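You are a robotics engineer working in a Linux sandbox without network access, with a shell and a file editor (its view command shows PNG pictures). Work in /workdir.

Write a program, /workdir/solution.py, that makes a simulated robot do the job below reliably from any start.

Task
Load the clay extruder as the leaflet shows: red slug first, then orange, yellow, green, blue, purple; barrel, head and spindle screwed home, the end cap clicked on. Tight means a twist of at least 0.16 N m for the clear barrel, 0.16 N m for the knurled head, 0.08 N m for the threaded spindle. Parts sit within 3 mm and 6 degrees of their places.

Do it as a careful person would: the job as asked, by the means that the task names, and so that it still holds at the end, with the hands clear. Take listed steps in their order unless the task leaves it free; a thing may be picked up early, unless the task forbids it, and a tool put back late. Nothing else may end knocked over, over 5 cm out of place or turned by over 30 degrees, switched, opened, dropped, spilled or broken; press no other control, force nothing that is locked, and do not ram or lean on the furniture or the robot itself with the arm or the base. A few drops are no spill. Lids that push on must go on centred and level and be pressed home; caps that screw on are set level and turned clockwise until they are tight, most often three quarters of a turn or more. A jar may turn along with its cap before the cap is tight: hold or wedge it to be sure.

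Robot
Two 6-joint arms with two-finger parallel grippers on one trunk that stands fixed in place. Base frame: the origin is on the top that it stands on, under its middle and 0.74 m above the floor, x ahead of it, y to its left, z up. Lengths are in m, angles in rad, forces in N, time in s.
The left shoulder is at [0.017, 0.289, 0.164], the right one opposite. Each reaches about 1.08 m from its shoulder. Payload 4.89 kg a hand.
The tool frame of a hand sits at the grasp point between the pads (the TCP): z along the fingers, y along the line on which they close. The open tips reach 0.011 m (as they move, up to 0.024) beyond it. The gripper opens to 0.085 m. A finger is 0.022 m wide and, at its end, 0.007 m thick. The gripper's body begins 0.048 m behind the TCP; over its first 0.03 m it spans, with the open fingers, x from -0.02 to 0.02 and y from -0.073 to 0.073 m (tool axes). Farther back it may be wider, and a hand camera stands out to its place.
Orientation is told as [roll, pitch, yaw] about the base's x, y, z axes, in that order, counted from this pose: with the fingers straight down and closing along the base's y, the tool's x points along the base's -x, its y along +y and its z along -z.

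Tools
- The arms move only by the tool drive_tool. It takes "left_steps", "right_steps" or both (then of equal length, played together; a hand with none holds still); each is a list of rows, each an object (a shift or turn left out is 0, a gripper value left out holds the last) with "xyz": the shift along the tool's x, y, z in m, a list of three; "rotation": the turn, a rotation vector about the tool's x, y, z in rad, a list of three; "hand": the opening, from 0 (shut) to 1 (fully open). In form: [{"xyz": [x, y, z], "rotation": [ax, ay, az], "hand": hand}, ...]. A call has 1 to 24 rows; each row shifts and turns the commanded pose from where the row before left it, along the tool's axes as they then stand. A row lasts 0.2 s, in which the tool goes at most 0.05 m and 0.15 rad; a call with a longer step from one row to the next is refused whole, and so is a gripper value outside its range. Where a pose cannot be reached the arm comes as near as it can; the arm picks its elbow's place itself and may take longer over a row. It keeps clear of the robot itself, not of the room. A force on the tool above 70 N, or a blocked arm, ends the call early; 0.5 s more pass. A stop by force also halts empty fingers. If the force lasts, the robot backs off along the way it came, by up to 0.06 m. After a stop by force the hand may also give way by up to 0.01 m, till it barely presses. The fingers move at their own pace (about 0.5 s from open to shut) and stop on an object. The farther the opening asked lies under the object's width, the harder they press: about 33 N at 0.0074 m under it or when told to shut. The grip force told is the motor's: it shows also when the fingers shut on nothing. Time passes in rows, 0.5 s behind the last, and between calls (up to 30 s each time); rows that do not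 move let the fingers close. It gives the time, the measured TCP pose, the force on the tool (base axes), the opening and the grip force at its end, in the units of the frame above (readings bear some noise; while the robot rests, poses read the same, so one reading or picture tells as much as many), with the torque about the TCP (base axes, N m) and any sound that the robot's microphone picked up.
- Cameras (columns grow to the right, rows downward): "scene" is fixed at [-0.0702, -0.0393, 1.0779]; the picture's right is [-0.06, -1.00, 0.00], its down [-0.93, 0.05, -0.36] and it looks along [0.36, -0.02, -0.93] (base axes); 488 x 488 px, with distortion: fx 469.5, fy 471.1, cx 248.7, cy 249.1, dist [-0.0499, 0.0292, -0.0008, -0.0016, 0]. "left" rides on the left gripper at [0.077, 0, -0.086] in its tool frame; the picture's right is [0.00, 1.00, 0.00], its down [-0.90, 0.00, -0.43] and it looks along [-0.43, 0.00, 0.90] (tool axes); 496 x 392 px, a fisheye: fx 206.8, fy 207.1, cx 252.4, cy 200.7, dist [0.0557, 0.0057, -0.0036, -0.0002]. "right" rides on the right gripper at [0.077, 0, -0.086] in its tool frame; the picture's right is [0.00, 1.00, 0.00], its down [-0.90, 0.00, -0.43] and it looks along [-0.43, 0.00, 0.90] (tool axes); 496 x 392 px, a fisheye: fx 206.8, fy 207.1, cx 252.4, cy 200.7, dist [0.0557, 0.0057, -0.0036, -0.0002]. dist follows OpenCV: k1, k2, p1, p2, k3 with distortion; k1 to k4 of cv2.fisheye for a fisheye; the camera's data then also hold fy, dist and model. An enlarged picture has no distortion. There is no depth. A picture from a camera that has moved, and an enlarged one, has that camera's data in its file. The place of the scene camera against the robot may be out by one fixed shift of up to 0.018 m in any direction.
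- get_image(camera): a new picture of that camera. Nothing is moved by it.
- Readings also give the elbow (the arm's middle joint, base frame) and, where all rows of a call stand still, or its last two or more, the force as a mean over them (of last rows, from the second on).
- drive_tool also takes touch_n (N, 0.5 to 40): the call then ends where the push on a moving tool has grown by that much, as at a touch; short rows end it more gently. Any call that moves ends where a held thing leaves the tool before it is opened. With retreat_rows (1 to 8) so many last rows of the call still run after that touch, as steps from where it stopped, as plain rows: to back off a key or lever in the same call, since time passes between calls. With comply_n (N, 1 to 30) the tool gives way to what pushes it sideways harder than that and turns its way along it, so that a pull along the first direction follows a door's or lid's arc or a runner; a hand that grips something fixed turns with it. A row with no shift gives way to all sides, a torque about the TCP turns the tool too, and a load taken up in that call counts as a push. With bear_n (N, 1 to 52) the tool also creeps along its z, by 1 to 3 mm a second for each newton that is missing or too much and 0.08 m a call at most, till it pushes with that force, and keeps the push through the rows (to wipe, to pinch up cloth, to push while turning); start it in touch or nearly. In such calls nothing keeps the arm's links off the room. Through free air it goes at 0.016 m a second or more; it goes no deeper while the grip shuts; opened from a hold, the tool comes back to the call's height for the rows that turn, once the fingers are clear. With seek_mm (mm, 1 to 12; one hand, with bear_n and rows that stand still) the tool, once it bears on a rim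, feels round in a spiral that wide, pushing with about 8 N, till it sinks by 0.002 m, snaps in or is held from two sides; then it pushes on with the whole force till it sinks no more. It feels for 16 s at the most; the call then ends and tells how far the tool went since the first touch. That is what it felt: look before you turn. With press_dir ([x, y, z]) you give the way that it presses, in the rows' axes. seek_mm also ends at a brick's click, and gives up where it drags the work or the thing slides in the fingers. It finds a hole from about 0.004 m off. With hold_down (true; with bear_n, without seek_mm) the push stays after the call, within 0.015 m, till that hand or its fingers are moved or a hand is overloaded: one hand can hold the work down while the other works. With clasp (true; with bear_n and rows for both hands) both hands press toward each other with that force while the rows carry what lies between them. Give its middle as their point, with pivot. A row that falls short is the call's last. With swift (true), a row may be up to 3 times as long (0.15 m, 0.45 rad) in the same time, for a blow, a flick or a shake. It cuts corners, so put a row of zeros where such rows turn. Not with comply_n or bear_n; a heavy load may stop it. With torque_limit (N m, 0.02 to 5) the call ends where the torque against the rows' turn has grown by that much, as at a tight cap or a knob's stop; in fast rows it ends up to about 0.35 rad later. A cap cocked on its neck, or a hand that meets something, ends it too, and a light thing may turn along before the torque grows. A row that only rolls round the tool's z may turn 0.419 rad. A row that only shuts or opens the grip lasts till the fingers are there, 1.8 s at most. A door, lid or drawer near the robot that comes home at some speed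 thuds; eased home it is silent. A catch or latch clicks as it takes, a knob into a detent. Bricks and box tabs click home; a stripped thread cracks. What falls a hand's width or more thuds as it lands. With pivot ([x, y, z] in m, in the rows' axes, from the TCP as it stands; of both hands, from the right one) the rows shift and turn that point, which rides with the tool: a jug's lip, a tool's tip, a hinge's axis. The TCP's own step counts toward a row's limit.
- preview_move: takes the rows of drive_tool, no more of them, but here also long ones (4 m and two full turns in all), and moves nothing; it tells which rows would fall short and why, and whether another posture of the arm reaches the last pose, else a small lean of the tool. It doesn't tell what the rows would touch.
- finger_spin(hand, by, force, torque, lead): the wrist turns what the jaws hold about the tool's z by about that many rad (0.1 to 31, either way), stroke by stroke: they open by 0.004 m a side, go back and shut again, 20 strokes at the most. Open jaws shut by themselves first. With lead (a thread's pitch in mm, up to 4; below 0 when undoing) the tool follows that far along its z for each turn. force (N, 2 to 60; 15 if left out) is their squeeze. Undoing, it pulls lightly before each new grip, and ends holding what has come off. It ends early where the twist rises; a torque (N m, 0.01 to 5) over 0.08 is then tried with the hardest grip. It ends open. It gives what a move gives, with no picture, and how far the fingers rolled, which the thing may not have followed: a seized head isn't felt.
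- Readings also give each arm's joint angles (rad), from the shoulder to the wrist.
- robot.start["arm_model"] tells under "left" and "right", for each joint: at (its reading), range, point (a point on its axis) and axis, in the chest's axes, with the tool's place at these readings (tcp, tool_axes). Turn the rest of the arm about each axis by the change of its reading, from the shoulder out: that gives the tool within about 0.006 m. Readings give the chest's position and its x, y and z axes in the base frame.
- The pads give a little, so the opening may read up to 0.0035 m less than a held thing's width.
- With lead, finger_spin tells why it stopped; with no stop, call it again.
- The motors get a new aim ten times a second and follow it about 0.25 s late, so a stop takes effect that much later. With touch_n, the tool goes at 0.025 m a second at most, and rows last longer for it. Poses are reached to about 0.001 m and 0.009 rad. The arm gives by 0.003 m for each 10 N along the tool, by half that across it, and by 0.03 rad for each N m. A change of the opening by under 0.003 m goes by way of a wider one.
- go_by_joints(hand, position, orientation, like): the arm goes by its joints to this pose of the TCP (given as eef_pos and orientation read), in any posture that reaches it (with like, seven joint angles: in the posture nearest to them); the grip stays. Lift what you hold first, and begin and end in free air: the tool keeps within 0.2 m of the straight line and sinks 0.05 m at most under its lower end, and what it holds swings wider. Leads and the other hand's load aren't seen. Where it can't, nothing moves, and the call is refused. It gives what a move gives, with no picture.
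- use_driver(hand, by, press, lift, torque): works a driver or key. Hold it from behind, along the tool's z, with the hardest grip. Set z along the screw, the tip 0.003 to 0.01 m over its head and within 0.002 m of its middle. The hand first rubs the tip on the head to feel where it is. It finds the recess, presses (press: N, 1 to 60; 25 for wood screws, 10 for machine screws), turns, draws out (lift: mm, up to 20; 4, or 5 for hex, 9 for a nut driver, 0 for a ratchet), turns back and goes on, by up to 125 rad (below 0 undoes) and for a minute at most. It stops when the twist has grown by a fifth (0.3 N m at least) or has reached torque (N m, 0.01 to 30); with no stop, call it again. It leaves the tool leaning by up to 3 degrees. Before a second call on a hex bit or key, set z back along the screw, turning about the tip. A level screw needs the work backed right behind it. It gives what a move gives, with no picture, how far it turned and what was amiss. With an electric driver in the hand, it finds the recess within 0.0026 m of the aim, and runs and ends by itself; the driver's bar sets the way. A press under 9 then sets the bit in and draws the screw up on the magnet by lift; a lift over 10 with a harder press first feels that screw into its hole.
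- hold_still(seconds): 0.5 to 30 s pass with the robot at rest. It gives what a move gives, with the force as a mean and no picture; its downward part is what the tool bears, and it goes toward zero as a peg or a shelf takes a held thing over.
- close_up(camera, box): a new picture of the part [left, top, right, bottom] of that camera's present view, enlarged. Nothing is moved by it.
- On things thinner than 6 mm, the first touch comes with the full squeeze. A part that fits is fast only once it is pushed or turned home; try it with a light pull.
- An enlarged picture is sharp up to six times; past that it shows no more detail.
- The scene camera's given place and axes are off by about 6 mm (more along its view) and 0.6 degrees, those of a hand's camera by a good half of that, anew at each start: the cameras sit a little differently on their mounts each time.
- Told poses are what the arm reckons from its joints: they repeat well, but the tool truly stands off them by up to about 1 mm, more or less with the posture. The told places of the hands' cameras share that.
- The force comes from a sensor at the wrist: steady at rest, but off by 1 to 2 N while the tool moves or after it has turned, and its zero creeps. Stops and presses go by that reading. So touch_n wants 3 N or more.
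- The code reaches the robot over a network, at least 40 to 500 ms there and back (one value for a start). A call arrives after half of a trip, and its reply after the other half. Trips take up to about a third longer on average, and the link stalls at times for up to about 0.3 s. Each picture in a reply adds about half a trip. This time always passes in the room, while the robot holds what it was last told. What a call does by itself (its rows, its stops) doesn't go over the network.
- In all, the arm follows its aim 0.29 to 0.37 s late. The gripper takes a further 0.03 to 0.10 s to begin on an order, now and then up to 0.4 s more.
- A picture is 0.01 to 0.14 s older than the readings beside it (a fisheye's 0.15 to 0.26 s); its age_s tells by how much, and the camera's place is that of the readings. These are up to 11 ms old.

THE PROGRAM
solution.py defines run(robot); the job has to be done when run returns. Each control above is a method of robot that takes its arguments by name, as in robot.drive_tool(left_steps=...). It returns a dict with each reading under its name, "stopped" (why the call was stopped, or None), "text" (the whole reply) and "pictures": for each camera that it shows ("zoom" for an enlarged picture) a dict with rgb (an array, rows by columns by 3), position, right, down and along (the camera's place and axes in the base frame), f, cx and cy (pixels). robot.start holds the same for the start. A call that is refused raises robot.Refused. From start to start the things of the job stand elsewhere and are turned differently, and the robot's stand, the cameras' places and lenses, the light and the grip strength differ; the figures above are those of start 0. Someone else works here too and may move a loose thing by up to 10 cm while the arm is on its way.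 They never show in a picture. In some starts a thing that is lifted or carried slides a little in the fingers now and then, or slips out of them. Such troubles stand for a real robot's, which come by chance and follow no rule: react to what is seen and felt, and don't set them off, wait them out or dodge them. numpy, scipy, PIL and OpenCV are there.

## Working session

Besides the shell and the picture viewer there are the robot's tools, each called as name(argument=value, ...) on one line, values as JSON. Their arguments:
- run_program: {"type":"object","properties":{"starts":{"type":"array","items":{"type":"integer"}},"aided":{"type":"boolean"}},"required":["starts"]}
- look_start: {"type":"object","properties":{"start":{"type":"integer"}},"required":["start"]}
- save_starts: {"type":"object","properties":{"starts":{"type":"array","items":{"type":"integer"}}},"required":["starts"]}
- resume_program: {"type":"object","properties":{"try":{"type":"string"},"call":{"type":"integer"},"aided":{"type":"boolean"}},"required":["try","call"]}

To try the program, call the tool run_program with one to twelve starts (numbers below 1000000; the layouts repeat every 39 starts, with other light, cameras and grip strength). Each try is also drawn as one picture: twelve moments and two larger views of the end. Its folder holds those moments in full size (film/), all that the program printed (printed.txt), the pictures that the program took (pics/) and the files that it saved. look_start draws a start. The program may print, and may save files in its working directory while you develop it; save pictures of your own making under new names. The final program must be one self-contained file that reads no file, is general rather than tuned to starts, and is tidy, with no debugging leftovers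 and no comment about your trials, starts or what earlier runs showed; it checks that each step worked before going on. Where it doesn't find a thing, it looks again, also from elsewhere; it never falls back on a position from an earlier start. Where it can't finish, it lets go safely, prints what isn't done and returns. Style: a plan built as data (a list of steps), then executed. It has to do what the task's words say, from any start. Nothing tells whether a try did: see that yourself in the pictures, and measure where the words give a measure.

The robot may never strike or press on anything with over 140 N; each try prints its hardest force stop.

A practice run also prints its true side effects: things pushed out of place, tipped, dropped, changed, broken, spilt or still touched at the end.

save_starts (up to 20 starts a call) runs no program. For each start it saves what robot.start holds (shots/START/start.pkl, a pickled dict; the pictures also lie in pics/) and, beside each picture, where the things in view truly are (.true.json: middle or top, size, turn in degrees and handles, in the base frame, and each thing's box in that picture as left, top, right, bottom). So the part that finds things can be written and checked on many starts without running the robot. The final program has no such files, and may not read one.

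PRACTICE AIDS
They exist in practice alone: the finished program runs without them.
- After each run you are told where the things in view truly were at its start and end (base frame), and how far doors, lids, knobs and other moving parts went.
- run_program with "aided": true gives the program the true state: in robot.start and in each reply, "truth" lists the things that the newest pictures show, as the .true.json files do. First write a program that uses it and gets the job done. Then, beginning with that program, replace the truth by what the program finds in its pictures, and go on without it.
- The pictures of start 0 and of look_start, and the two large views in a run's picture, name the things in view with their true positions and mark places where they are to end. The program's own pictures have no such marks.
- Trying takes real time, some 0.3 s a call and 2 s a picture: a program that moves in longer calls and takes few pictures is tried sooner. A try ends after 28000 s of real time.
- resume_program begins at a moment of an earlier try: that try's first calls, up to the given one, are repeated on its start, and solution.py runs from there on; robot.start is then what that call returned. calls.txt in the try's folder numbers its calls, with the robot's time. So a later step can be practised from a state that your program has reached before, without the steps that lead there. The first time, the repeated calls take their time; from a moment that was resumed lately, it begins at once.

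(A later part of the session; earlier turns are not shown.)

```bash
cd /workdir && cat src/k4*.py src/k5*.py
```

```text
SURVEY_SPOTS = np.array([[0.42, -0.42, 0], [0.24, -0.44, 0], [0.12, -0.18, 0], [0.41, -0.09, 0], [0.41, 0.22, 0],
                         [0.13, 0.16, 0]])
SURVEY_ANGLES = ((0.0, 0.0), (0.4, 1.6), (0.4, -1.6))
SOCKET_TOP = 0.062


class Bench:
    """What is known of the table: the fixtures, the loose parts and where the camera sits."""

    def __init__(self, arm, eye):
        self.arm, self.eye, self.solids = arm, eye, arm.room.solids
        self.poses, self.sure, self.overview, self.angles = {}, set(), [], cycle(SURVEY_ANGLES)
        self.socket, self.stand_yaw, self.hole, self.edge = None, 0.0, None, -np.inf
        self.solids['unseen'] = self.unseen

    def unseen(self, points):
        """The room that a tall part may take up while its place is not known."""
        barred = np.maximum(points[..., 2] - 0.125, -post_distance(points, self.arm.chain.base, 0.27, 1.0))
        return np.ones_like(barred) if {BARREL, SPINDLE} <= self.sure else barred

    def note(self, part, pose):
        """Enters a part. The table beyond the last part on the left is taken to hold other things."""
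        self.poses[part], self.edge = pose, max(self.edge, pose.face[1] + 0.045)
        self.solids[part.name] = lambda points: part.distance(pose, points) - 0.001
        self.solids['other things'] = lambda points: corner_distance(self.edge - points[..., 1], points[..., 2] - 0.04)

    def forget(self, part):
        self.poses.pop(part, None)
        self.solids.pop(part.name, None)

    def lose(self, part):
        self.forget(part)
        self.sure.discard(part)

    def clashes(self, part, pose):
        """The other parts that are noted in the same place."""
        return {other for other, where in self.poses.items()
                if other is not part and other.distance(where, part.middle(pose)) < -0.001}

    def explore(self):
        self.solids['leaflet'] = lambda points: box_distance(points, [0.6, 0.0, 0.0], [0.22, 1.0, 0.27])
        self.solids['wall'] = lambda points: 0.63 - points[..., 0]
        self.survey()
        self.socket = self.find_fixtures()
        self.calibrate()
        self.find_fixtures()

    def survey(self):
        """Takes wide views of the whole table, each time from another side, and evens out their colour cast."""
        slant, yaw = next(self.angles)
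        overview = []
        for spot in SURVEY_SPOTS:
            with suppress(Trouble):
                self.eye.aim(spot, 0.42, slant, yaw)
                overview.append((self.eye.shoot(spot, 0.2), spot))
        if not overview:
            raise Trouble('no view of the table')
        tints = np.concatenate([view.tones[::4, ::4, 1:].reshape(-1, 2) for view, _ in overview])
        cast = np.float32([0, *(np.median(tints, 0) - COLOURS['wood'])])
        for view, _ in overview:
            view.tones -= cast
        self.overview, self.eye.cast = overview, self.eye.cast + cast

    def find_fixtures(self):
        """Finds the extruder's stand, the tile and the leaflet in the overview. Gives about where the socket is."""
        step = 0.002
        level = np.dstack(np.meshgrid(np.arange(0.0, 0.7, step), np.arange(-0.6, 0.4, step), 0.004, indexing='ij'))
        other, light = [], []
        for view, _ in self.overview:
            wood = likeness(view, 'wood')
            other.append(view.sample(1 - wood, level))
            light.append(view.sample(np.float32(view.tones[..., 0] > np.median(view.tones[wood > 0.5, 0])), level))
        other, light = np.nan_to_num(np.fmin.reduce(other)), np.nan_to_num(np.fmax.reduce(light))

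        def rectangle(layer, back, front, side, yaws):
            around = [(back - 0.015, back, -side, side), (front, front + 0.015, -side, side),
                      (back, front, -side - 0.015, -side), (back, front, side, side + 0.015)]
            return find_shape(layer, step, [(back, front, -side, side)], around, yaws)

        few = np.radians(np.arange(-20, 21, 2))
        stand = rectangle(other * (1 - light) * (level[..., 0] > 0.11), -0.039, 0.056, 0.06, few)
        tile = rectangle(other * light, -0.0575, 0.0575, 0.085, np.radians(np.arange(-90, 90, 3)))
        leaflet = find_shape(other, step, [(0.0, 0.04, -0.21, 0.21)],
                             [(-0.025, 0.0, -0.25, 0.25), (0.0, 0.03, -0.26, -0.22), (0.0, 0.03, 0.22, 0.26)], few)
        if min(stand.score, leaflet.score) < 0.35:
            raise Trouble('the stand or the leaflet was not found')
        self.stand_yaw = stand.yaw
        foot, back = level[leaflet.cell], turn(UP * leaflet.yaw)[:, 0]
        self.solids['leaflet'] = lambda points: np.maximum(
            box_distance(points, foot + 0.1 * back, [0.105, 0.22, 0.27], leaflet.yaw),
            (points - foot) @ (0.45 * UP - 0.893 * back) - 0.01)
        self.solids['wall'] = lambda points: foot[0] + 0.19 - points[..., 0]
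        if tile.score > 0.35:
            self.solids['tile'] = lambda points: box_distance(
                points, level[tile.cell] * [1, 1, 0], [0.0595, 0.087, 0.0055], tile.yaw)
        self.solids['plate'] = lambda points: box_distance(
            self.on_stand(points), [0.0085, 0, 0], [0.0495, 0.062, 0.0075])
        self.solids['stand'] = lambda points: np.minimum(
            box_distance(self.on_stand(points), [0.0105, 0, 0], [0.037, 0.023, 0.051]),
            post_distance(points, self.socket, 0.015, SOCKET_TOP))
        return np.r_[level[stand.cell][:2], SOCKET_TOP]

    def on_stand(self, points):
        return (points - self.socket * [1, 1, 0]) @ turn(UP * self.stand_yaw)

    def ground(self, point):
        """The height of what a thing at this place stands on."""
        return max([0.0] + [top for name, top in (('tile', 0.006), ('plate', 0.008))
                            if name in self.solids and self.solids[name](point * [1, 1, 0]) < 0.003])

    @contextmanager
    def foreseeing(self, top):
        """For planning: the room as it will be once the stack on the stand is this high."""
        self.solids['stack'] = lambda points: post_distance(points, self.socket, 0.026, top)
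        try:
            yield
        finally:
            del self.solids['stack']

    def calibrate(self):
        """Looks at the socket from several sides, which tells both where it is and how the camera sits."""
        views, pixels = [], []
        for distance, slant, yaw in ((0.28, 0.0, 0.0), (0.15, 0.4, 0.0), (0.15, 0.0, 1.6), (0.28, 0.4, 1.6),
                                     (0.15, 0.4, -1.6), (0.15, 0.0, -1.6)):
            self.eye.aim(self.socket, distance, slant, yaw, ignore=['stand'])
            view = self.eye.shoot(self.socket, 0.035)
            _, pose = search(view, SOCKET, self.socket, 0.015, [UP], whole=False)[0]
            pose, fit = refine(SOCKET, pose, [view], [0.002, 0.002, 0.004, 0.001], whole=False)
            if fit[0, FACE] > 0.4:
                views.append(view)
                pixels.append(view.project(pose.face))
        if len(views) < 4:
            raise Trouble('the socket was not found')
        spread = np.repeat([0.003, 0.006, 0.01], [3, 3, 2])

        def misfit(x):
            socket, off = self.socket + np.r_[x[6:] * spread[6:], 0], []
            for view, pixel in zip(views, pixels):
                view.correct(x[:6] * spread[:6])
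                off.append((view.project(socket) - pixel) / view.focal * np.linalg.norm(socket - view.position))
            return np.r_[np.ravel(off) / 0.00025, x]

        found = least_squares(misfit, np.zeros(8), loss='soft_l1', f_scale=2).x * spread
        self.eye.mount, self.socket = found[:6], self.socket + np.r_[found[6:], 0]
        for view, _ in self.overview:
            view.correct(self.eye.mount)


SUPPORTS = ('table', 'tile', 'plate')
FITS, DOUBTFUL = 0.6, 0.47
BEARS = 0.0025
BLOCK_FLOOR, BLOCK_TOP = 0.006, 0.036


class Finder:
    """Finds the loose parts: roughly in wide views, then exactly from close by."""

    def __init__(self, bench):
        self.bench, self.eye = bench, bench.eye

    def sightings(self, part, views, axes=(UP,)):
        """Where the part may be in these wide views, as (score, pose, view)."""
        height = part.height + BLOCK_FLOOR * (part is SPINDLE and len(axes) == 1)
        return [(score, pose, view) for view, spot in views
                for score, pose in search(view, part, spot + height * UP, 0.21, axes, len(axes) > 1) if score > 0.35]

    def taken(self, part, pose, view):
        """Whether what shows there is the socket or another part."""
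        ray = pose.face + np.linspace(-0.12, 0.12, 49)[:, None] * unit(view.position - pose.face)
        others = {**self.bench.poses, SOCKET: Pose(self.bench.socket, UP)}
        return any(other.distance(where, ray).min() < 0 for other, where in others.items() if other is not part)

    def take_stock(self):
        """Notes every part still missing where the overview shows it, the clearest first."""
        missing = [part for part in PARTS if part not in self.bench.poses]
        found = [(*each, part) for part in missing for each in self.sightings(part, self.bench.overview)]
        for _, pose, view, part in sorted(found, key=lambda each: -each[0]):
            if part not in self.bench.poses and not self.taken(part, pose, view):
                self.bench.note(part, pose)

    def leads(self, part):
        """Poses worth a close look: the last known one, then what ever wider looks turn up."""
        bench = self.bench

        def likeliest(views):
            for axes in ([UP], LYING[::3] if part.slender else np.vstack([LYING[:36:4], LEANING[1::6]])):
                found = self.sightings(part, views, axes)
                found = [(score - 0.3 * self.taken(part, pose, view), pose) for score, pose, view in found]
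                for score, pose in sorted(found, key=lambda each: -each[0])[:4]:
                    if score > 0.4:
                        yield pose

        last = bench.poses.get(part)
        if last:
            yield last
            bench.lose(part)
            spot = last.face * [1, 1, 0]
            self.eye.aim(spot, 0.36)
            yield from likeliest([(self.eye.shoot(spot, 0.17), spot)])
        for _ in SURVEY_ANGLES:
            bench.survey()
            yield from likeliest(bench.overview)

    def locate(self, part):
        """The part's pose, freshly measured. A doubtful fit counts only if no look turns up a better one."""
        tried, best = [], (DOUBTFUL, None)
        for lead in self.leads(part):
            if any(np.linalg.norm(part.middle(lead) - each) < 0.012 for each in tried):
                continue
            tried.append(part.middle(lead))
            with suppress(Trouble):
                quality, pose = self.examine(part, lead)
                if quality > best[0] and not self.bench.clashes(part, pose) & self.bench.sure:
                    best = quality, pose
            if best[0] > FITS:
                break
        if best[1] is None:
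            raise Trouble(f'the {part.name} was not found')
        return self.accept(part, best[1])

    def examine(self, part, lead):
        """Measures the part from two sides."""
        lies = part.slender and lead.tilt > 0.5
        target, span = (part.middle(lead), 0.09) if lies else (lead.face, 0.045)
        views = []
        for distance, slant in ((0.19, 0.0), (0.17, 0.5)):
            self.eye.aim(target, distance, slant, ignore=[part.name], shun=views)
            views.append(self.eye.shoot(target, span))
        beside = self.bench.arm.room.distance(part.middle(lead), ['table', 'unseen', part.name])
        return measure(part, views, part.standing(lead), beside < part.extent + 0.005 and not part.slender)

    def accept(self, part, pose):
        """Notes a measured pose. One that is about upright on the ground is taken to be exactly so."""
        bench = self.bench
        in_block = part is SPINDLE and pose.tilt < 2 * LEVEL
        height = part.height + (BLOCK_FLOOR if in_block else bench.ground(pose.face))
        if (in_block or pose.tilt < LEVEL) and abs(pose.face[2] - height) < 0.005:
            pose = Pose(np.r_[pose.face[:2], height], UP)
            if in_block:
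                bench.hole = pose.face - part.height * UP
                bench.solids['block'] = lambda points: post_distance(points, bench.hole, 0.036, BLOCK_TOP)
        bench.note(part, pose)
        bench.sure.add(part)
        for other in set(bench.poses) - bench.sure:
            if part in bench.clashes(other, bench.poses[other]):
                bench.forget(other)
        return pose

    def glance(self, part, pose):
        """One picture from where the camera is, of a part that should be about at this pose."""
        lies = part.slender and pose.tilt > 0.5
        view = self.eye.shoot(*((part.middle(pose), 0.08) if lies else (pose.face, part.radius + 0.018)))
        return match(part, [view], part.standing(pose), [pose.axis], 0.008, [0.002, 0.002, 0.0002, 0.002],
                     lies or not part.slender)


class Grasp(NamedTuple):
    """A tool pose that pinches a part at `pose`. A `square` one takes it upright, straight from above and deep."""
    cost: float
    place: np.ndarray
    axes: np.ndarray
    pose: Pose
    square: bool


class Hand:
    """Picks parts up, lowers them and sets them down."""

    LEANS = np.radians([-90, -75, -60, -45, -30, -20, -10, 0, 10, 20, 30, 45, 60, 75, 90])
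    HOVER = 0.05

    def __init__(self, bench, finder):
        self.bench, self.finder, self.arm = bench, finder, bench.arm
        self.part, self.held, self.width, self.failed = None, None, 0.0, []

    @property
    def carried(self):
        place, axes = self.arm.pose
        return Pose(place + axes @ self.held.face, axes @ self.held.axis)

    @property
    def lean(self):
        """The lean of the tool at which the held part is upright."""
        return float(np.arctan2(self.held.axis[0], -self.held.axis[2]))

    def grasps(self, part, pose):
        """The grasps that are clear of everything else, the best first."""
        arm = self.arm
        rolls, leans, backs = grid(YAWS, self.LEANS, [0.0, 0.0015, 0.003])
        aside = unit(np.cross(UP, pose.axis)) if pose.tilt > 1e-3 else np.array([0.0, 1.0, 0.0])
        axes = np.stack([np.cross(aside, pose.axis), aside, pose.axis], 1) @ tool_axes(rolls, leans)
        useful = (axes[:, 2, 2] < -0.55) & (np.abs(leans) < pose.tilt + 0.55)
        axes, leans, backs = axes[useful], leans[useful], backs[useful]
        pinch = np.stack([-0.006 * np.sin(2 * leans), 0 * leans,
                          tip_reach(2 * part.radius) - 0.006 * np.sin(leans) ** 2 + backs], 1)
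        places = pose.face - part.grip * pose.axis - np.einsum('nij,nj->ni', axes, pinch)
        fingers, q = hand_spheres(part.gape), arm.chain.inverse(places, axes)
        tips = np.vstack([hand_spheres(2 * part.radius), fingers])
        centres = np.einsum('nij,kj->nki', axes, tips[:, :3]) + places[:, None]
        above = (arm.room.distance(centres, set(self.bench.solids) - set(SUPPORTS)) - tips[:, 3]).min(1)
        spare = np.where(above > 0.0012, arm.clearance(q, fingers, (part.name, *SUPPORTS)), -1.0)
        cameras = places + axes @ (CAMERA_IN_TOOL - self.HOVER * UP)
        sight = pose.face + np.linspace(0.15, 0.8, 8)[:, None] * (cameras - pose.face)[:, None]
        hidden = np.clip(0.014 - arm.room.distance(sight, (part.name, *SUPPORTS)).min(1), 0, 0.014)
        square = (leans == 0) & (backs < 0.002) & (pose.tilt < 1e-3)
        cost = 2 * np.abs(leans) + ~square + (450 * backs) ** 2 + np.abs(axes[:, 2, 1]) + 50 * hidden
        cost += sum(np.abs(axes[..., 1] @ line) > 0.95 for other, line in self.failed if other is part)
        for cost, i in arm.ranked(places, axes, cost, spare):
            grasp = places[i], axes[i]
            ways = [arm.line(grasp, (places[i] + self.HOVER * way, axes[i])) for way in (-axes[i][:, 2], UP)]
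            if arm.clearance(np.vstack(ways), fingers, [part.name]).min() > 0:
                yield Grasp(cost, places[i], axes[i], pose, square[i])

    def approach(self, part):
        """Takes the open hand to just short of the best grasp, and gives that."""
        arm, found = self.arm, self.finder.locate(part)
        arm.grip(part.gape)
        options = [grasp for pose in part.readings(found) for grasp in islice(self.grasps(part, pose), 6)]
        for grasp in sorted(options, key=lambda option: option.cost):
            short = grasp.place - self.HOVER * grasp.axes[:, 2], grasp.axes
            if arm.route(arm.aim, short):
                arm.travel(*short)
                return grasp
        raise Trouble(f'no way to grip the {part.name}')

    def pick(self, part):
        """Takes the part. Tells whether it is held squarely, fit to be put in its place."""
        arm = self.arm
        _, place, axes, pose, square = self.approach(part)
        self.failed.append((part, axes[:, 1]))
        quality, seen = self.finder.glance(part, pose)
        if quality < 0.42 or np.linalg.norm(seen.face - pose.face) > 0.004:
            raise Trouble(f'the {part.name} is no longer where it was')
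        place = place + (seen.face - pose.face) * [1, 1, 0]
        pose = Pose(np.r_[seen.face[:2], pose.face[2]], pose.axis)
        arm.shift(place - (part.grip + part.top + 0.004) * axes[:, 2], stride=0.012, touch_n=8)
        arm.settle()
        if not arm.shift(place, stride=0.004, touch_n=6) and (place - arm.pose[0]) @ axes[:, 2] > 0.002:
            raise Trouble(f'the fingers met something on the way to the {part.name}')
        if not -0.0045 < arm.grip(0.0) - 2 * part.radius < 0.003:
            raise Trouble(f'the fingers missed the {part.name}')
        self.failed.pop()
        self.hold(part, pose)
        depth = tip_reach(arm.opening) - self.held.face[2]
        arm.shift(arm.aim[0] + self.HOVER * UP, stride=0.012)
        self.feel()
        return square and depth > part.grip - 0.0025

    def hold(self, part, pose):
        """Notes that the fingers have shut on the part at this pose. They centre it between them."""
        place, axes = self.arm.pose
        self.part, self.width = part, self.arm.opening
        self.held = Pose((pose.face - place) @ axes * [1, 0, 1], unit(pose.axis @ axes * [1, 0, 1]))
        self.bench.forget(part)
        points = np.vstack([rim(self.held, radius, height, 8)[0] for radius, low, high in part.body
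                            for height in np.linspace(low, high, int((high - low) / 0.02) + 2)])
        self.arm.load = np.insert(points, 3, 0.0, 1)

    def feel(self):
        if self.arm.opening < self.width - 0.004:
            raise Trouble(f'the {self.part.name} slipped in the fingers')

    def lower(self, face, hole):
        """Lowers the held part until it bears, its face at about `face`. On the rim of a `hole` it feels its way in.

        Tells how much higher than that it stays.
        """
        arm = self.arm
        for _ in range(2):
            arm.shift(face - 0.009 * UP - arm.aim[1] @ self.held.face, stride=0.002, touch_n=5)
            self.feel()
            if self.carried.face[2] < face[2] + BEARS:
                break
        else:
            if hole:
                arm.seek(force=10, reach_mm=4)
                self.feel()
        return self.carried.face[2] - face[2]

    def release(self, pose, way):
        """Leaves the part at this pose, and draws the open fingers back by this way."""
        part = self.part
        self.arm.grip(part.gape)
        self.part, self.held, self.arm.load = None, None, np.zeros((0, 4))
        self.bench.note(part, pose)
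        self.arm.shift(self.arm.aim[0] + way, stride=0.012)

    def free_spots(self, part):
        """Places on the bare table where the part can be gripped straight from above, the handiest first."""
        bench, arm = self.bench, self.arm
        spots = np.stack(grid(np.arange(0.1, 0.47, 0.02), np.arange(-0.46, 0.3, 0.02), [0.0]), 1)
        rings = np.vstack([rim(Pose(0 * UP, UP), radius, 0.0, 12)[0] for radius in (0.012, 0.028, 0.045)])
        wood = np.fmax.reduce([view.sample(likeness(view, 'wood'), spots[:, None] + rings)
                               for view, _ in bench.overview])
        room = arm.room.distance(spots + 0.002 * UP, ['table'])
        spots = spots[(np.nan_to_num(wood).min(1) > 0.5) & (room > part.radius + 0.025)]
        index, yaws = grid(np.arange(len(spots)), YAWS[::3])
        q = arm.chain.inverse(spots[index] + (part.height - part.grip + 0.024) * UP, tool_axes(yaws))
        with bench.foreseeing(0.265):
            clear = arm.clearance(q, hand_spheres(part.gape), SUPPORTS) > 0.006
        ease = np.minimum(np.bincount(index, clear), 5)
        cost = 4 * np.linalg.norm(spots - arm.aim[0] * [1, 1, 0], axis=1) - 0.3 * ease
        return [spots[i] for i in np.argsort(cost) if ease[i] >= 2]

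    def set_down(self):
        """Stands the held part on a free spot of the table; the spindle goes back into its block."""
        arm, part, in_block = self.arm, self.part, self.part is SPINDLE
        spots = np.reshape(self.bench.hole if in_block else self.free_spots(part)[:45:3], (-1, 3))
        over = (0.025 + BLOCK_TOP * in_block) * UP
        topples = 0.62 * np.arctan2(part.body[-1][0], part.height / 2)
        index, yaws, tilts = grid(np.arange(len(spots)), YAWS, np.arange(0.0, topples, 0.2))
        axes = tool_axes(yaws, self.lean - np.sign(self.lean) * tilts)
        leaning = axes @ self.held.axis
        faces = spots[index] + leaning * [1, 1, 0] * part.height + part.drop(leaning)[:, None] * UP
        places, fingers = faces - axes @ self.held.face, hand_spheres(part.gape)
        lowest = (axes[:, 2] @ fingers[:, :3].T + places[:, 2:] - fingers[:, 3]).min(1)
        spare = np.where(lowest > 0.001, arm.clearance(arm.chain.inverse(places, axes), fingers, ['table']), -1.0)
        for _, i in arm.ranked(places, axes, 0.03 * index + (8 if part.slender else 2) * tilts, spare):
            down, back = (places[i], axes[i]), -self.HOVER * axes[i][:, 2]
            ways = np.vstack([arm.line(down, (places[i] + way, axes[i])) for way in (back, over)])
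            if arm.clearance(ways, fingers).min() > 0 and arm.route(arm.aim, (places[i] + over, axes[i])):
                break
        else:
            raise Trouble(f'no place to set the {part.name} down')
        arm.travel(places[i] + over, axes[i])
        arm.settle()
        if self.lower(faces[i], in_block) > 0.022:
            raise Trouble(f'the {part.name} met something on its way down')
        self.release(Pose(spots[index[i]] + part.height * UP, UP), back)

    def fetch(self, part):
        """Takes the part squarely; one that can only be taken aslant is first stood where it can."""
        for _ in range(3):
            if self.pick(part):
                return
            self.set_down()
        raise Trouble(f'the {part.name} could not be gripped squarely')

    def empty(self):
        """Sets down whatever is still held, and takes the open hand clear."""
        arm, part = self.arm, self.part
        if part is None:
            arm.grip(max(arm.opening + 0.012, 0.037))
            if arm.clearance(arm.joints)[0] < 0.02:
                arm.shift(arm.aim[0] - self.HOVER * arm.aim[1][:, 2], stride=0.012, touch_n=8)
        elif arm.grip(0.0) > 0.004:
            self.width = arm.opening
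            arm.shift(arm.aim[0] + self.HOVER * UP, stride=0.008)
            self.set_down()
        else:
            self.release(Pose(self.carried.face * [1, 1, 0] + part.height * UP, UP), self.HOVER * UP)

    def abandon(self):
        """The last resort: lowers what is held onto whatever lies under it, and lets go."""
        if self.part:
            self.lower(self.carried.face * [1, 1, 0], False)
            self.release(self.carried, self.HOVER * UP)
```

```bash
cd /workdir && cat src/k6*.py; cat dev/log.py dev/resume.py dev/cfg.py dev/drops.py dev/sub.py dev/state.py
```

```text
ATTEMPTS = 6


class Step(NamedTuple):
    """One step of the plan. `rests` is the height of the part's face when it is let go or turned, `home` after."""
    action: str
    part: Part = None
    rests: float = 0.0
    home: float = 0.0
    pitch: float = 0.0
    torque: float = 0.0

    def __str__(self):
        return self.action.replace('_', ' ') + (f' the {self.part.name}' if self.part else '')


LEAFLET = [Step('seat', DIE, 0.07, 0.07),
           Step('seat', RING, 0.07, 0.07),
           Step('screw_on', BARREL, 0.169, 0.163, pitch=0.002, torque=0.25),
           *[Step('load', part, 0.169, 0.082 + 0.012 * index) for index, part in enumerate(SLUGS)],
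           Step('load', PISTON, 0.168, 0.157),
           Step('tamp', PISTON, 0.157, 0.157),
           Step('screw_on', HEAD, 0.181, 0.175, pitch=0.002, torque=0.25),
           Step('screw_on', SPINDLE, 0.253, 0.244, pitch=0.003, torque=0.14),
           Step('seat', WHEEL, 0.256, 0.256),
           Step('click_on', CAP, 0.272, 0.271)]


def summit(steps):
    """How high the stack on the stand is once these steps are done."""
    return max([SOCKET_TOP] + [step.home + step.part.top for step in steps])


def make_plan():
    """Look round, make room for the growing stack, then follow the leaflet."""
    plan = [Step('park'), Step('explore'), Step('find', BARREL), Step('find', SPINDLE)]
    plan += [Step('make_room_for', step.part, home=summit(LEAFLET[:index])) for index, step in enumerate(LEAFLET)
             if index > 2 and step.part is not SPINDLE and step.action != 'tamp']
    return plan + LEAFLET


class Fitter:
    """Carries out the steps of the plan, each action by the method of its name, and checks each."""

    def __init__(self, robot):
        self.arm = Arm(robot, 'right', Room())
        self.idle = Arm(robot, 'left', self.arm.room)
        self.eye = Eye(self.arm)
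        self.bench = Bench(self.arm, self.eye)
        self.finder = Finder(self.bench)
        self.hand = Hand(self.bench, self.finder)
        self.done = []

    def attempt(self, step):
        """Carries out a step, starting it afresh after any trouble. Tells whether it got done."""
        for _ in range(ATTEMPTS):
            try:
                getattr(self, step.action)(step)
                self.done += [step] if step in LEAFLET else []
                return True
            except Trouble as trouble:
                print(f'{step}: {trouble}')
                if not self.recover():
                    break
        return False

    def recover(self):
        for _ in range(3):
            with suppress(Trouble):
                self.hand.empty()
                return True
        with suppress(Trouble):
            self.hand.abandon()
        return self.hand.part is None

    def park(self, _):
        """Raises both hands and folds the left arm away behind its own base."""
        idle = self.idle
        for arm in (self.arm, idle):
            arm.shift(np.r_[arm.aim[0][:2], 0.42], stride=0.04)
        folded = np.array([idle.joints[0], -0.55, 1.85, 1.3, np.pi / 2, 0.0])
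        for q in (folded, np.r_[-2.7, folded[1:]], np.array([-2.7, -0.05, 1.5, 1.45, np.pi / 2, 0.0])):
            if not idle.follow(np.linspace(idle.joints, q, 60)):
                raise Trouble('the left arm stopped on its way')
        root, fore, _ = idle.chain.spheres(idle.joints, idle.shape())
        balls = np.vstack([root[0, [1, 2, 3, 4, 6, 8, 10, 12, 14, 16, 19, 20, 22]], fore[0, [2, 4]]])
        self.bench.solids['idle arm'] = lambda points: ball_distance(points, balls) - 0.008

    def explore(self, _):
        self.bench.explore()
        self.finder.take_stock()

    def find(self, step):
        self.finder.locate(step.part)
        self.finder.take_stock()

    def make_room_for(self, step):
        """Moves a part aside if the stack, once it is this high, would hem it in."""
        if step.part in self.bench.poses:
            with self.bench.foreseeing(step.home):
                best = next(self.hand.grasps(step.part, self.bench.poses[step.part]), None)
            if not (best and best.square):
                self.hand.pick(step.part)
                self.hand.set_down()

    def on_axis(self, height):
        return np.r_[self.bench.socket[:2], height]

    @property
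    def stack(self):
        return ['stand'] + [step.part.name for step in self.done]

    def hover(self, step, point, lean):
        """Takes this point of the tool to a little above the stack, with room to go down from there."""
        arm = self.arm
        axes = tool_axes(YAWS, np.full(len(YAWS), lean))
        lowest, places = (self.on_axis(height) - axes @ point
                          for height in (step.home, summit(self.done) + step.part.height + 0.025))
        spare = np.minimum(arm.clearance(arm.chain.inverse(places, axes)),
                           arm.clearance(arm.chain.inverse(lowest, axes), hand_spheres(step.part.gape), self.stack))
        for _, i in arm.ranked(places, axes, 0.0, spare):
            if arm.route(arm.aim, (places[i], axes[i])):
                arm.travel(places[i], axes[i])
                arm.shift(places[i] - 0.018 * UP, stride=0.006, touch_n=6)
                return arm.settle(0.0005)
        raise Trouble('no way to the stand')

    def bring(self, step):
        """Fetches the part and lowers it onto the stack until it bears where it should."""
        self.hand.fetch(step.part)
        self.hover(step, self.hand.held.face, self.hand.lean)
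        if not -0.007 < self.hand.lower(self.on_axis(step.rests), True) < BEARS:
            raise Trouble('it does not bear where it should')

    def leave(self, step):
        self.hand.release(Pose(self.on_axis(step.home), UP), (step.part.grip + 0.035) * UP)
        self.arm.settle(0.002)

    def inspect(self, step):
        """Looks at the part on the stack from two sides, and once more from others if that leaves a doubt."""
        target, views = self.on_axis(step.home), []
        depth = max(summit(self.done) - step.home, 0)
        for _ in range(2):
            with suppress(Trouble):
                for distance, slant in ((0.14 + depth, 0.0), (0.14, 0.65)):
                    self.eye.aim(target, distance, slant, ignore=self.stack + [step.part.name], shun=views)
                    views.append(self.eye.shoot(target, 0.04))
                quality, pose = match(step.part, views[-2:], target, [UP], 0.006, [0.003, 0.003, 0.004, 0.1], False)
                off = pose.face - target
                if quality > 0.4 and np.hypot(*off[:2]) < 0.003 and off[2] < (0.008 if step.action == 'load' else 0.003):
                    return
        raise Trouble('it does not show in its place')

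    def seat(self, step):
        """Puts on a part that stays by its own weight."""
        self.bring(step)
        self.leave(step)
        self.inspect(step)

    load = seat

    def tamp(self, step):
        """Presses on the piston with the corner of one finger, which lays flat any slug that has wedged."""
        arm, gape, lean = self.arm, step.part.gape, 0.55
        corner = np.array([-0.011, gape / 2 + 0.004, tip_reach(gape)])
        point = corner + 0.0045 * np.array([np.cos(lean), 0.0, np.sin(lean)])
        arm.grip(gape)
        self.hover(step, point, lean)
        arm.shift(self.on_axis(step.home - 0.004) - arm.aim[1] @ point, stride=0.002, touch_n=8)
        height = (arm.pose[0] + arm.pose[1] @ corner)[2]
        arm.shift(arm.aim[0] + 0.04 * UP, stride=0.012)
        if height > step.home + BEARS:
            raise Trouble('it stands too high')

    def screw_on(self, step):
        """Turns the part until it is tight, which it has to be no sooner than at the end of its thread."""
        self.bring(step)
        thread, turned, tight = 2 * np.pi * (step.rests - step.home) / step.pitch, 0.0, False
        while not tight and turned < 2 * thread:
            rolled, tight = self.arm.spin(1.3 * thread, step.pitch, step.torque)
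            turned += max(rolled, 1.0)
        if not tight or turned < 0.75 * thread:
            self.arm.spin(-min(turned, thread) - 3, -step.pitch, step.torque * 2)
            self.hand.hold(step.part, Pose(self.on_axis(step.rests), UP))
            raise Trouble('it jammed on its thread' if tight else 'it does not get tight')
        self.leave(step)

    def click_on(self, step):
        """Presses the part on until it is heard to snap."""
        self.arm.sounds = ''
        self.bring(step)
        for force in (10, 14):
            if 'snap' not in self.arm.sounds:
                self.arm.shift(self.arm.aim[0] - 0.007 * UP, stride=0.002, touch_n=force)
        if 'snap' not in self.arm.sounds:
            raise Trouble('it did not click')
        self.leave(step)
        self.inspect(step)


def run(robot):
    plan, fitter = make_plan(), Fitter(robot)
    for step in plan:
        if not fitter.attempt(step) and step.action != 'make_room_for':
            print('Not done:', ', '.join(str(each) for each in LEAFLET if each not in fitter.done))
            return
    print('The extruder is loaded.')

import json as _json, time as _time, builtins as _b
np.set_printoptions(precision=4, suppress=True, linewidth=200)
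_L=open('log.txt','w'); _S={}
def _log(*a):
    _L.write('%6.1f '%_S['t']+' '.join(str(x) for x in a)+'\n'); _L.flush()
_TN={'die':'brass die','barrel':'clear barrel','piston':'white piston','head':'knurled head','spindle':'threaded spindle','end cap':'teal end cap'}
def _brief(rep):
    skip=('t:','left_','right_','chest','right joints','left joints','stops so')
    return ' | '.join(l for l in rep['text'].split('\n') if not l.startswith(skip)).replace('the commanded pose now lies on the row\'s line, as far along as the tool got','').replace('the force on the tool changed by as much as was asked','TOUCH').replace('(right hand)','')
class _Spy:
    def __init__(self,robot):
        self.r=robot; self.start=robot.start; self.Refused=robot.Refused; _S.update(t=0.0,truth={},pic=0,call=0,fresh={})
    def __getattr__(self,n):
        f=getattr(self.r,n)
        def g(**k):
            rep=f(**k); _S['t']=rep.get('t',_S['t']); _S['call']+=1
            if rep.get('pictures'):
                _S['pic']+=1; _S['fresh']={t['name']:t for t in rep.get('truth',[])}
                for t in rep.get('truth',[]):
                    o=_S['truth'].get(t['name'])
                    if o and t['name']!='thumb nut' and np.linalg.norm(np.subtract(o['centre'],t['centre']))>0.002 and _S.get('part')!=t['name']: _log('   MOVED',t['name'],o['centre'],'->',t['centre'],t['tilt'])
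                    _S['truth'][t['name']]=t
            elif n!='hold_still' and (rep['stopped'] or n!='drive_tool' or 'seek_mm' in k or 'heard' in rep['text']):
                _log('   call',_S['call'],n,np.array(rep['right_eef_pos']),'F',rep['right_wrist_force'],'op',rep['right_opening'],_brief(rep)[:330])
            return rep
        return g
def _true(part):
    t=_S['fresh'].get(_TN.get(part.name,part.name.replace(' slug',' clay slug')))
    return t
def _cmp(part,pose):
    t=_true(part)
    if not t or pose is None: return ''
    c=pose.face+pose.axis*(max(h for _,_,h in part.body)+0.001*(part is PISTON)-part.height)/2
    return 'err %s tilt %d/%d z %s'%((1000*(c-t['centre'])).round(1),np.degrees(pose.tilt),t['tilt'],t['foot_top_z'])
def _wrap(cls,name,after):
    f=getattr(cls,name)
    def g(self,*a,**k):
        r=f(self,*a,**k); after(self,r,*a,**k); return r
    setattr(cls,name,g)
_M=open('meta.txt','w')
def _sh(s,v,*a): _M.write(_json.dumps(dict(k=_S['pic'],pos=v.told[0].tolist(),tcp=s.arm.pose[0].tolist(),R=s.arm.pose[1].tolist(),truth=_S['fresh']))+'\n'); _M.flush()
_wrap(Eye,'shoot',_sh)
def _ex(s,r,part,lead): _log('  examine',part.name,'pic',_S['pic'],'q %.2f'%r[0],r[1].face,_cmp(part,r[1]))
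def _gl(s,r,part,pose,**k): _log('  glance',part.name,'pic',_S['pic'],'q %.2f'%r[0],'moved',(1000*(r[1].face-pose.face)@s.bench.arm.pose[1]).round(1),'before',_cmp(part,pose),'| after',_cmp(part,r[1])[:24])
def _pk(s,r,part): _S['part']=_TN.get(part.name,part.name.replace(' slug',' clay slug')); _log('  picked',part.name,'call',_S['call'],'square',r,'held',s.held.face,'lean %.3f'%s.lean,'op',s.arm.opening,'F',s.arm.reading['right_wrist_force'])
_wrap(Finder,'examine',_ex); _wrap(Finder,'glance',_gl); _wrap(Hand,'pick',_pk)
_wrap(Hand,'set_down',lambda s,r,*a:_log('  set down call',_S['call'],s.arm.pose[0]))
_wrap(Fitter,'explore',lambda s,r,step:_log('prepared',s.bench.socket,s.eye.mount,{p.name:q.face[:2].round(2).tolist() for p,q in s.bench.poses.items()}))
_wrap(Hand,'lower',lambda s,r,face,hole:_log('  lowered call',_S['call'],'face-rests %.1f'%(1000*r),'xy',(1000*(s.carried.face-face))[:2].round(1)))
def _ca(s,r,step,*a):
    if _AIDED and s.hand.part: s.eye.shoot(s.hand.carried.face,0.04); _log('  inhand',step.part.name,'pic',_S['pic'],_cmp(step.part,s.hand.carried))
_wrap(Fitter,'hover',_ca)
_wrap(Fitter,'tamp',lambda s,r,step:_log('  tamped'))
_match=match
def match(part,views,near,axes,reach,slack,whole=True):
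    r=_match(part,views,near,axes,reach,slack,whole)
    if reach==0.006: _log('  inspect',part.name,'pic',_S['pic'],'q %.2f'%r[0],'off',(1000*(r[1].face-near)).round(1),_cmp(part,r[1]),(_true(part) or {}).get('centre'))
    return r
_wrap(Fitter,'attempt',lambda s,r,step:_log('DONE' if r else 'FAILED',step,'call',_S['call'],'cpu %.0f'%_time.process_time()))
def print(*a): _log('PRINT',*a); _b.print(*a)
_run=run
def run(robot):
    global _AIDED
    _AIDED='truth' in robot.start
    _run(_Spy(robot))

# dev: resume driver. RUN, CALL and optional hook set by dev/cfg.py
import glob as _glob, pickle as _pk
def _restore(robot):
    st=_pk.load(open('/workdir/tmp/state.pkl','rb'))
    f=Fitter(robot); b=f.bench
    f.idle.follow=lambda q:True; sh=f.arm.shift; f.arm.shift=f.idle.shift=lambda *a,**k:True; f.park(None); f.arm.shift=sh
    f.eye.mount,f.eye.cast,b.socket=st['mount'],st['cast'],st['socket']
    b.overview=[(View(p,told,st['mount'],st['cast']),spot) for (p,told),spot in zip(st['overview'],SURVEY_SPOTS)]
    b.find_fixtures(); BY={p.name:p for p in PARTS}
    for n,face in st['poses'].items(): f.finder.accept(BY[n],Pose(np.array(face),UP))
    b.hole=st['hole']; b.solids['block']=lambda points: post_distance(points,b.hole,0.036,BLOCK_TOP)
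    f.done=[s for s in LEAFLET if str(s) in st['done']]
    if f.done and HEAD in [s.part for s in f.done]: f.done=LEAFLET[:LEAFLET.index(f.done[-1])+1]
    for s in f.done: b.note(s.part,Pose(f.on_axis(s.home),UP))
    return f
def run(robot):
    global _AIDED
    _AIDED=True
    f=_restore(_Spy(robot)); _log('prepared',f.bench.socket,f.eye.mount,{})
    _test(f)
def _steps(f,count=99):
    for step in [s for s in LEAFLET if s not in f.done][:count]:
        if not f.attempt(step): print('gave up',step); return
def _drop(f,part,height,spot=None,lean=0.0):
    f.hand.fetch(part)
    s=f.hand.free_spots(part)[0] if spot is None else np.array(spot)
    for yaw in np.roll(YAWS,12):
        A=tool_axes(yaw,lean); P=s+(height+part.height)*UP-A@f.hand.held.face
        if f.arm.route(f.arm.aim,(P,A)): break
    f.arm.travel(P,A)
    f.arm.grip(0.07); f.arm.call('hold_still',seconds=3); _log('DROPPED',part.name,s); f.recover()
def _test(f):
    _drop(f,SPINDLE,0.05,[0.32,0.06,0],0.5)
    _steps(f,1)

def _look_along(f,target,way,distance,slant):
    yaw=np.arctan2(way[1],way[0])
    arm=f.arm
    yaws,slants,offs=grid(YAWS,[-0.9,-0.65,0.4,0.65,0.9],[0.0,0.2,0.4,0.6])
    axes,sight=tool_axes(yaws,offs-slants),tool_axes(yaws,-slants)[...,2]
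    places=target-distance*sight-axes@CAMERA_IN_TOOL
    spare=arm.clearance(arm.chain.inverse(places,axes))
    cost=-6*(sight@way)
    for _,i in arm.ranked(places,axes,cost,spare):
        if arm.route(arm.aim,(places[i],axes[i])): return arm.travel(places[i],axes[i])
    raise Trouble('no look')
def run(robot):
    global _AIDED
    _AIDED=True
    f=Fitter(_Spy(robot)); rng=np.random.default_rng(int(1e4*abs(robot.start['right_eef_pos'][0])))
    for step in make_plan()[:4]: f.attempt(step)
    D=[]
    for part in [HEAD,CAP,DIE,WHEEL,RING,PISTON]:
        try:
            f.hand.fetch(part)
            S=f.hand.free_spots(part); S=[s for s in S if 0.2<s[0]<0.45] or S
            s=max(S[:80],key=lambda s:f.arm.room.distance(s+0.002*UP,['table']))
            lean=rng.choice([-1.3,-1.1,1.1,1.4,1.6])
            for yaw,l,h in [(y,l,h) for l in (lean,lean*0.8,0.6) for h in (0.09,0.15) for y in np.roll(YAWS,12)[::2]]:
                A=tool_axes(yaw,l); P=s+h*UP-A@f.hand.held.face
                if f.arm.clearance(f.arm.chain.inverse(P,A))[0]>0.003 and f.arm.route(f.arm.aim,(P,A)): break
            f.arm.travel(P,A)
            try: f.arm.grip(0.08)
            except Trouble: pass
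            f.arm.call('hold_still',seconds=3); f.hand.part=None; f.hand.held=None; f.arm.load=np.zeros((0,4)); _S['part']=None
            f.arm.shift(f.arm.aim[0]+0.03*UP)
            f.eye.aim(s,0.36); f.arm.robot.get_image(camera='right'); t=_true(part)
            if t is None: f.arm.robot.get_image(camera='scene'); t=_true(part)
            _log('DROPPED',part.name,s,'lean %.1f'%l,t)
            if t is None: continue
            c=np.array(t['centre']); spot=c*[1,1,0]+rng.uniform(-0.08,0.08,3)*[1,1,0]
            lead=Pose(np.r_[c[:2],part.height],UP); f.bench.note(part,lead)
            f.eye.aim(spot,0.42); f.eye.shoot(spot,0.2); rec=dict(part=part.name,spot=spot.tolist(),wide=_S['pic'])
            q,pose=f.finder.examine(part,lead); rec.update(views=[_S['pic']-1,_S['pic']],truth=_true(part),ends=[]); D.append(rec)
            _json.dump(D,open('drops.json','w'))
            if 20<t['tilt']<160:
                for way in (1,-1):
                    with suppress(Trouble):
                        _look_along(f,c,unit(way*pose.axis*[1,1,0]+1e-6),0.16,0.7); f.eye.shoot(c,0.04); rec['ends'].append(_S['pic'])
            _json.dump(D,open('drops.json','w'))
        except Trouble as e:
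            print(part.name,e); f.recover()
def sub(f,a,b):
    f='/workdir/'+f; s=open(f).read(); assert s.count(a)>=1,(f,a); open(f,'w').write(s.replace(a,b))
# python3 dev/state.py RUNDIR 'step text'  -> tmp/state.pkl, prints the call to resume from (end of that step)
exec(open('/workdir/dev/lg.py').read())
r=Run(sys.argv[1]); done=[]; pic=0
for l in r.L:
    m=re.search(r'pic (\d+)',l)
    if m: pic=int(m[1])
    m=re.search(r'DONE (.*) call (\d+)',l)
    if m:
        done.append(m[1])
        if m[1]==sys.argv[2]: call=int(m[2]); break
T={}
for k in sorted(r.meta):
    if k<=pic: T.update(r.meta[k]['truth'])
for k in sorted(r.meta):
    for n,t in r.meta[k]['truth'].items(): T.setdefault(n,t)
poses={p.name:[*T[tname(p)]['centre'][:2],T[tname(p)]['foot_top_z'][0]+p.height] for p in PARTS}
ov=[]
for k in range(2,8):
    p=loadpic(r.pics[k]); ov.append((p,(np.array(r.meta[k]['pos']),camera_axes(p))))
hole=np.r_[T['drilled pine block']['centre'][:2],0.006]
pickle.dump(dict(mount=r.mount,cast=r.cast,socket=r.socket,overview=ov,poses=poses,done=done,hole=hole),open('tmp/state.pkl','wb'))
C=open(sys.argv[1]+'/calls.txt').read().split('\n')
print('ends at call',call,[c for c in C if c and call-4<=int(c.split()[0])<=call+1])
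```

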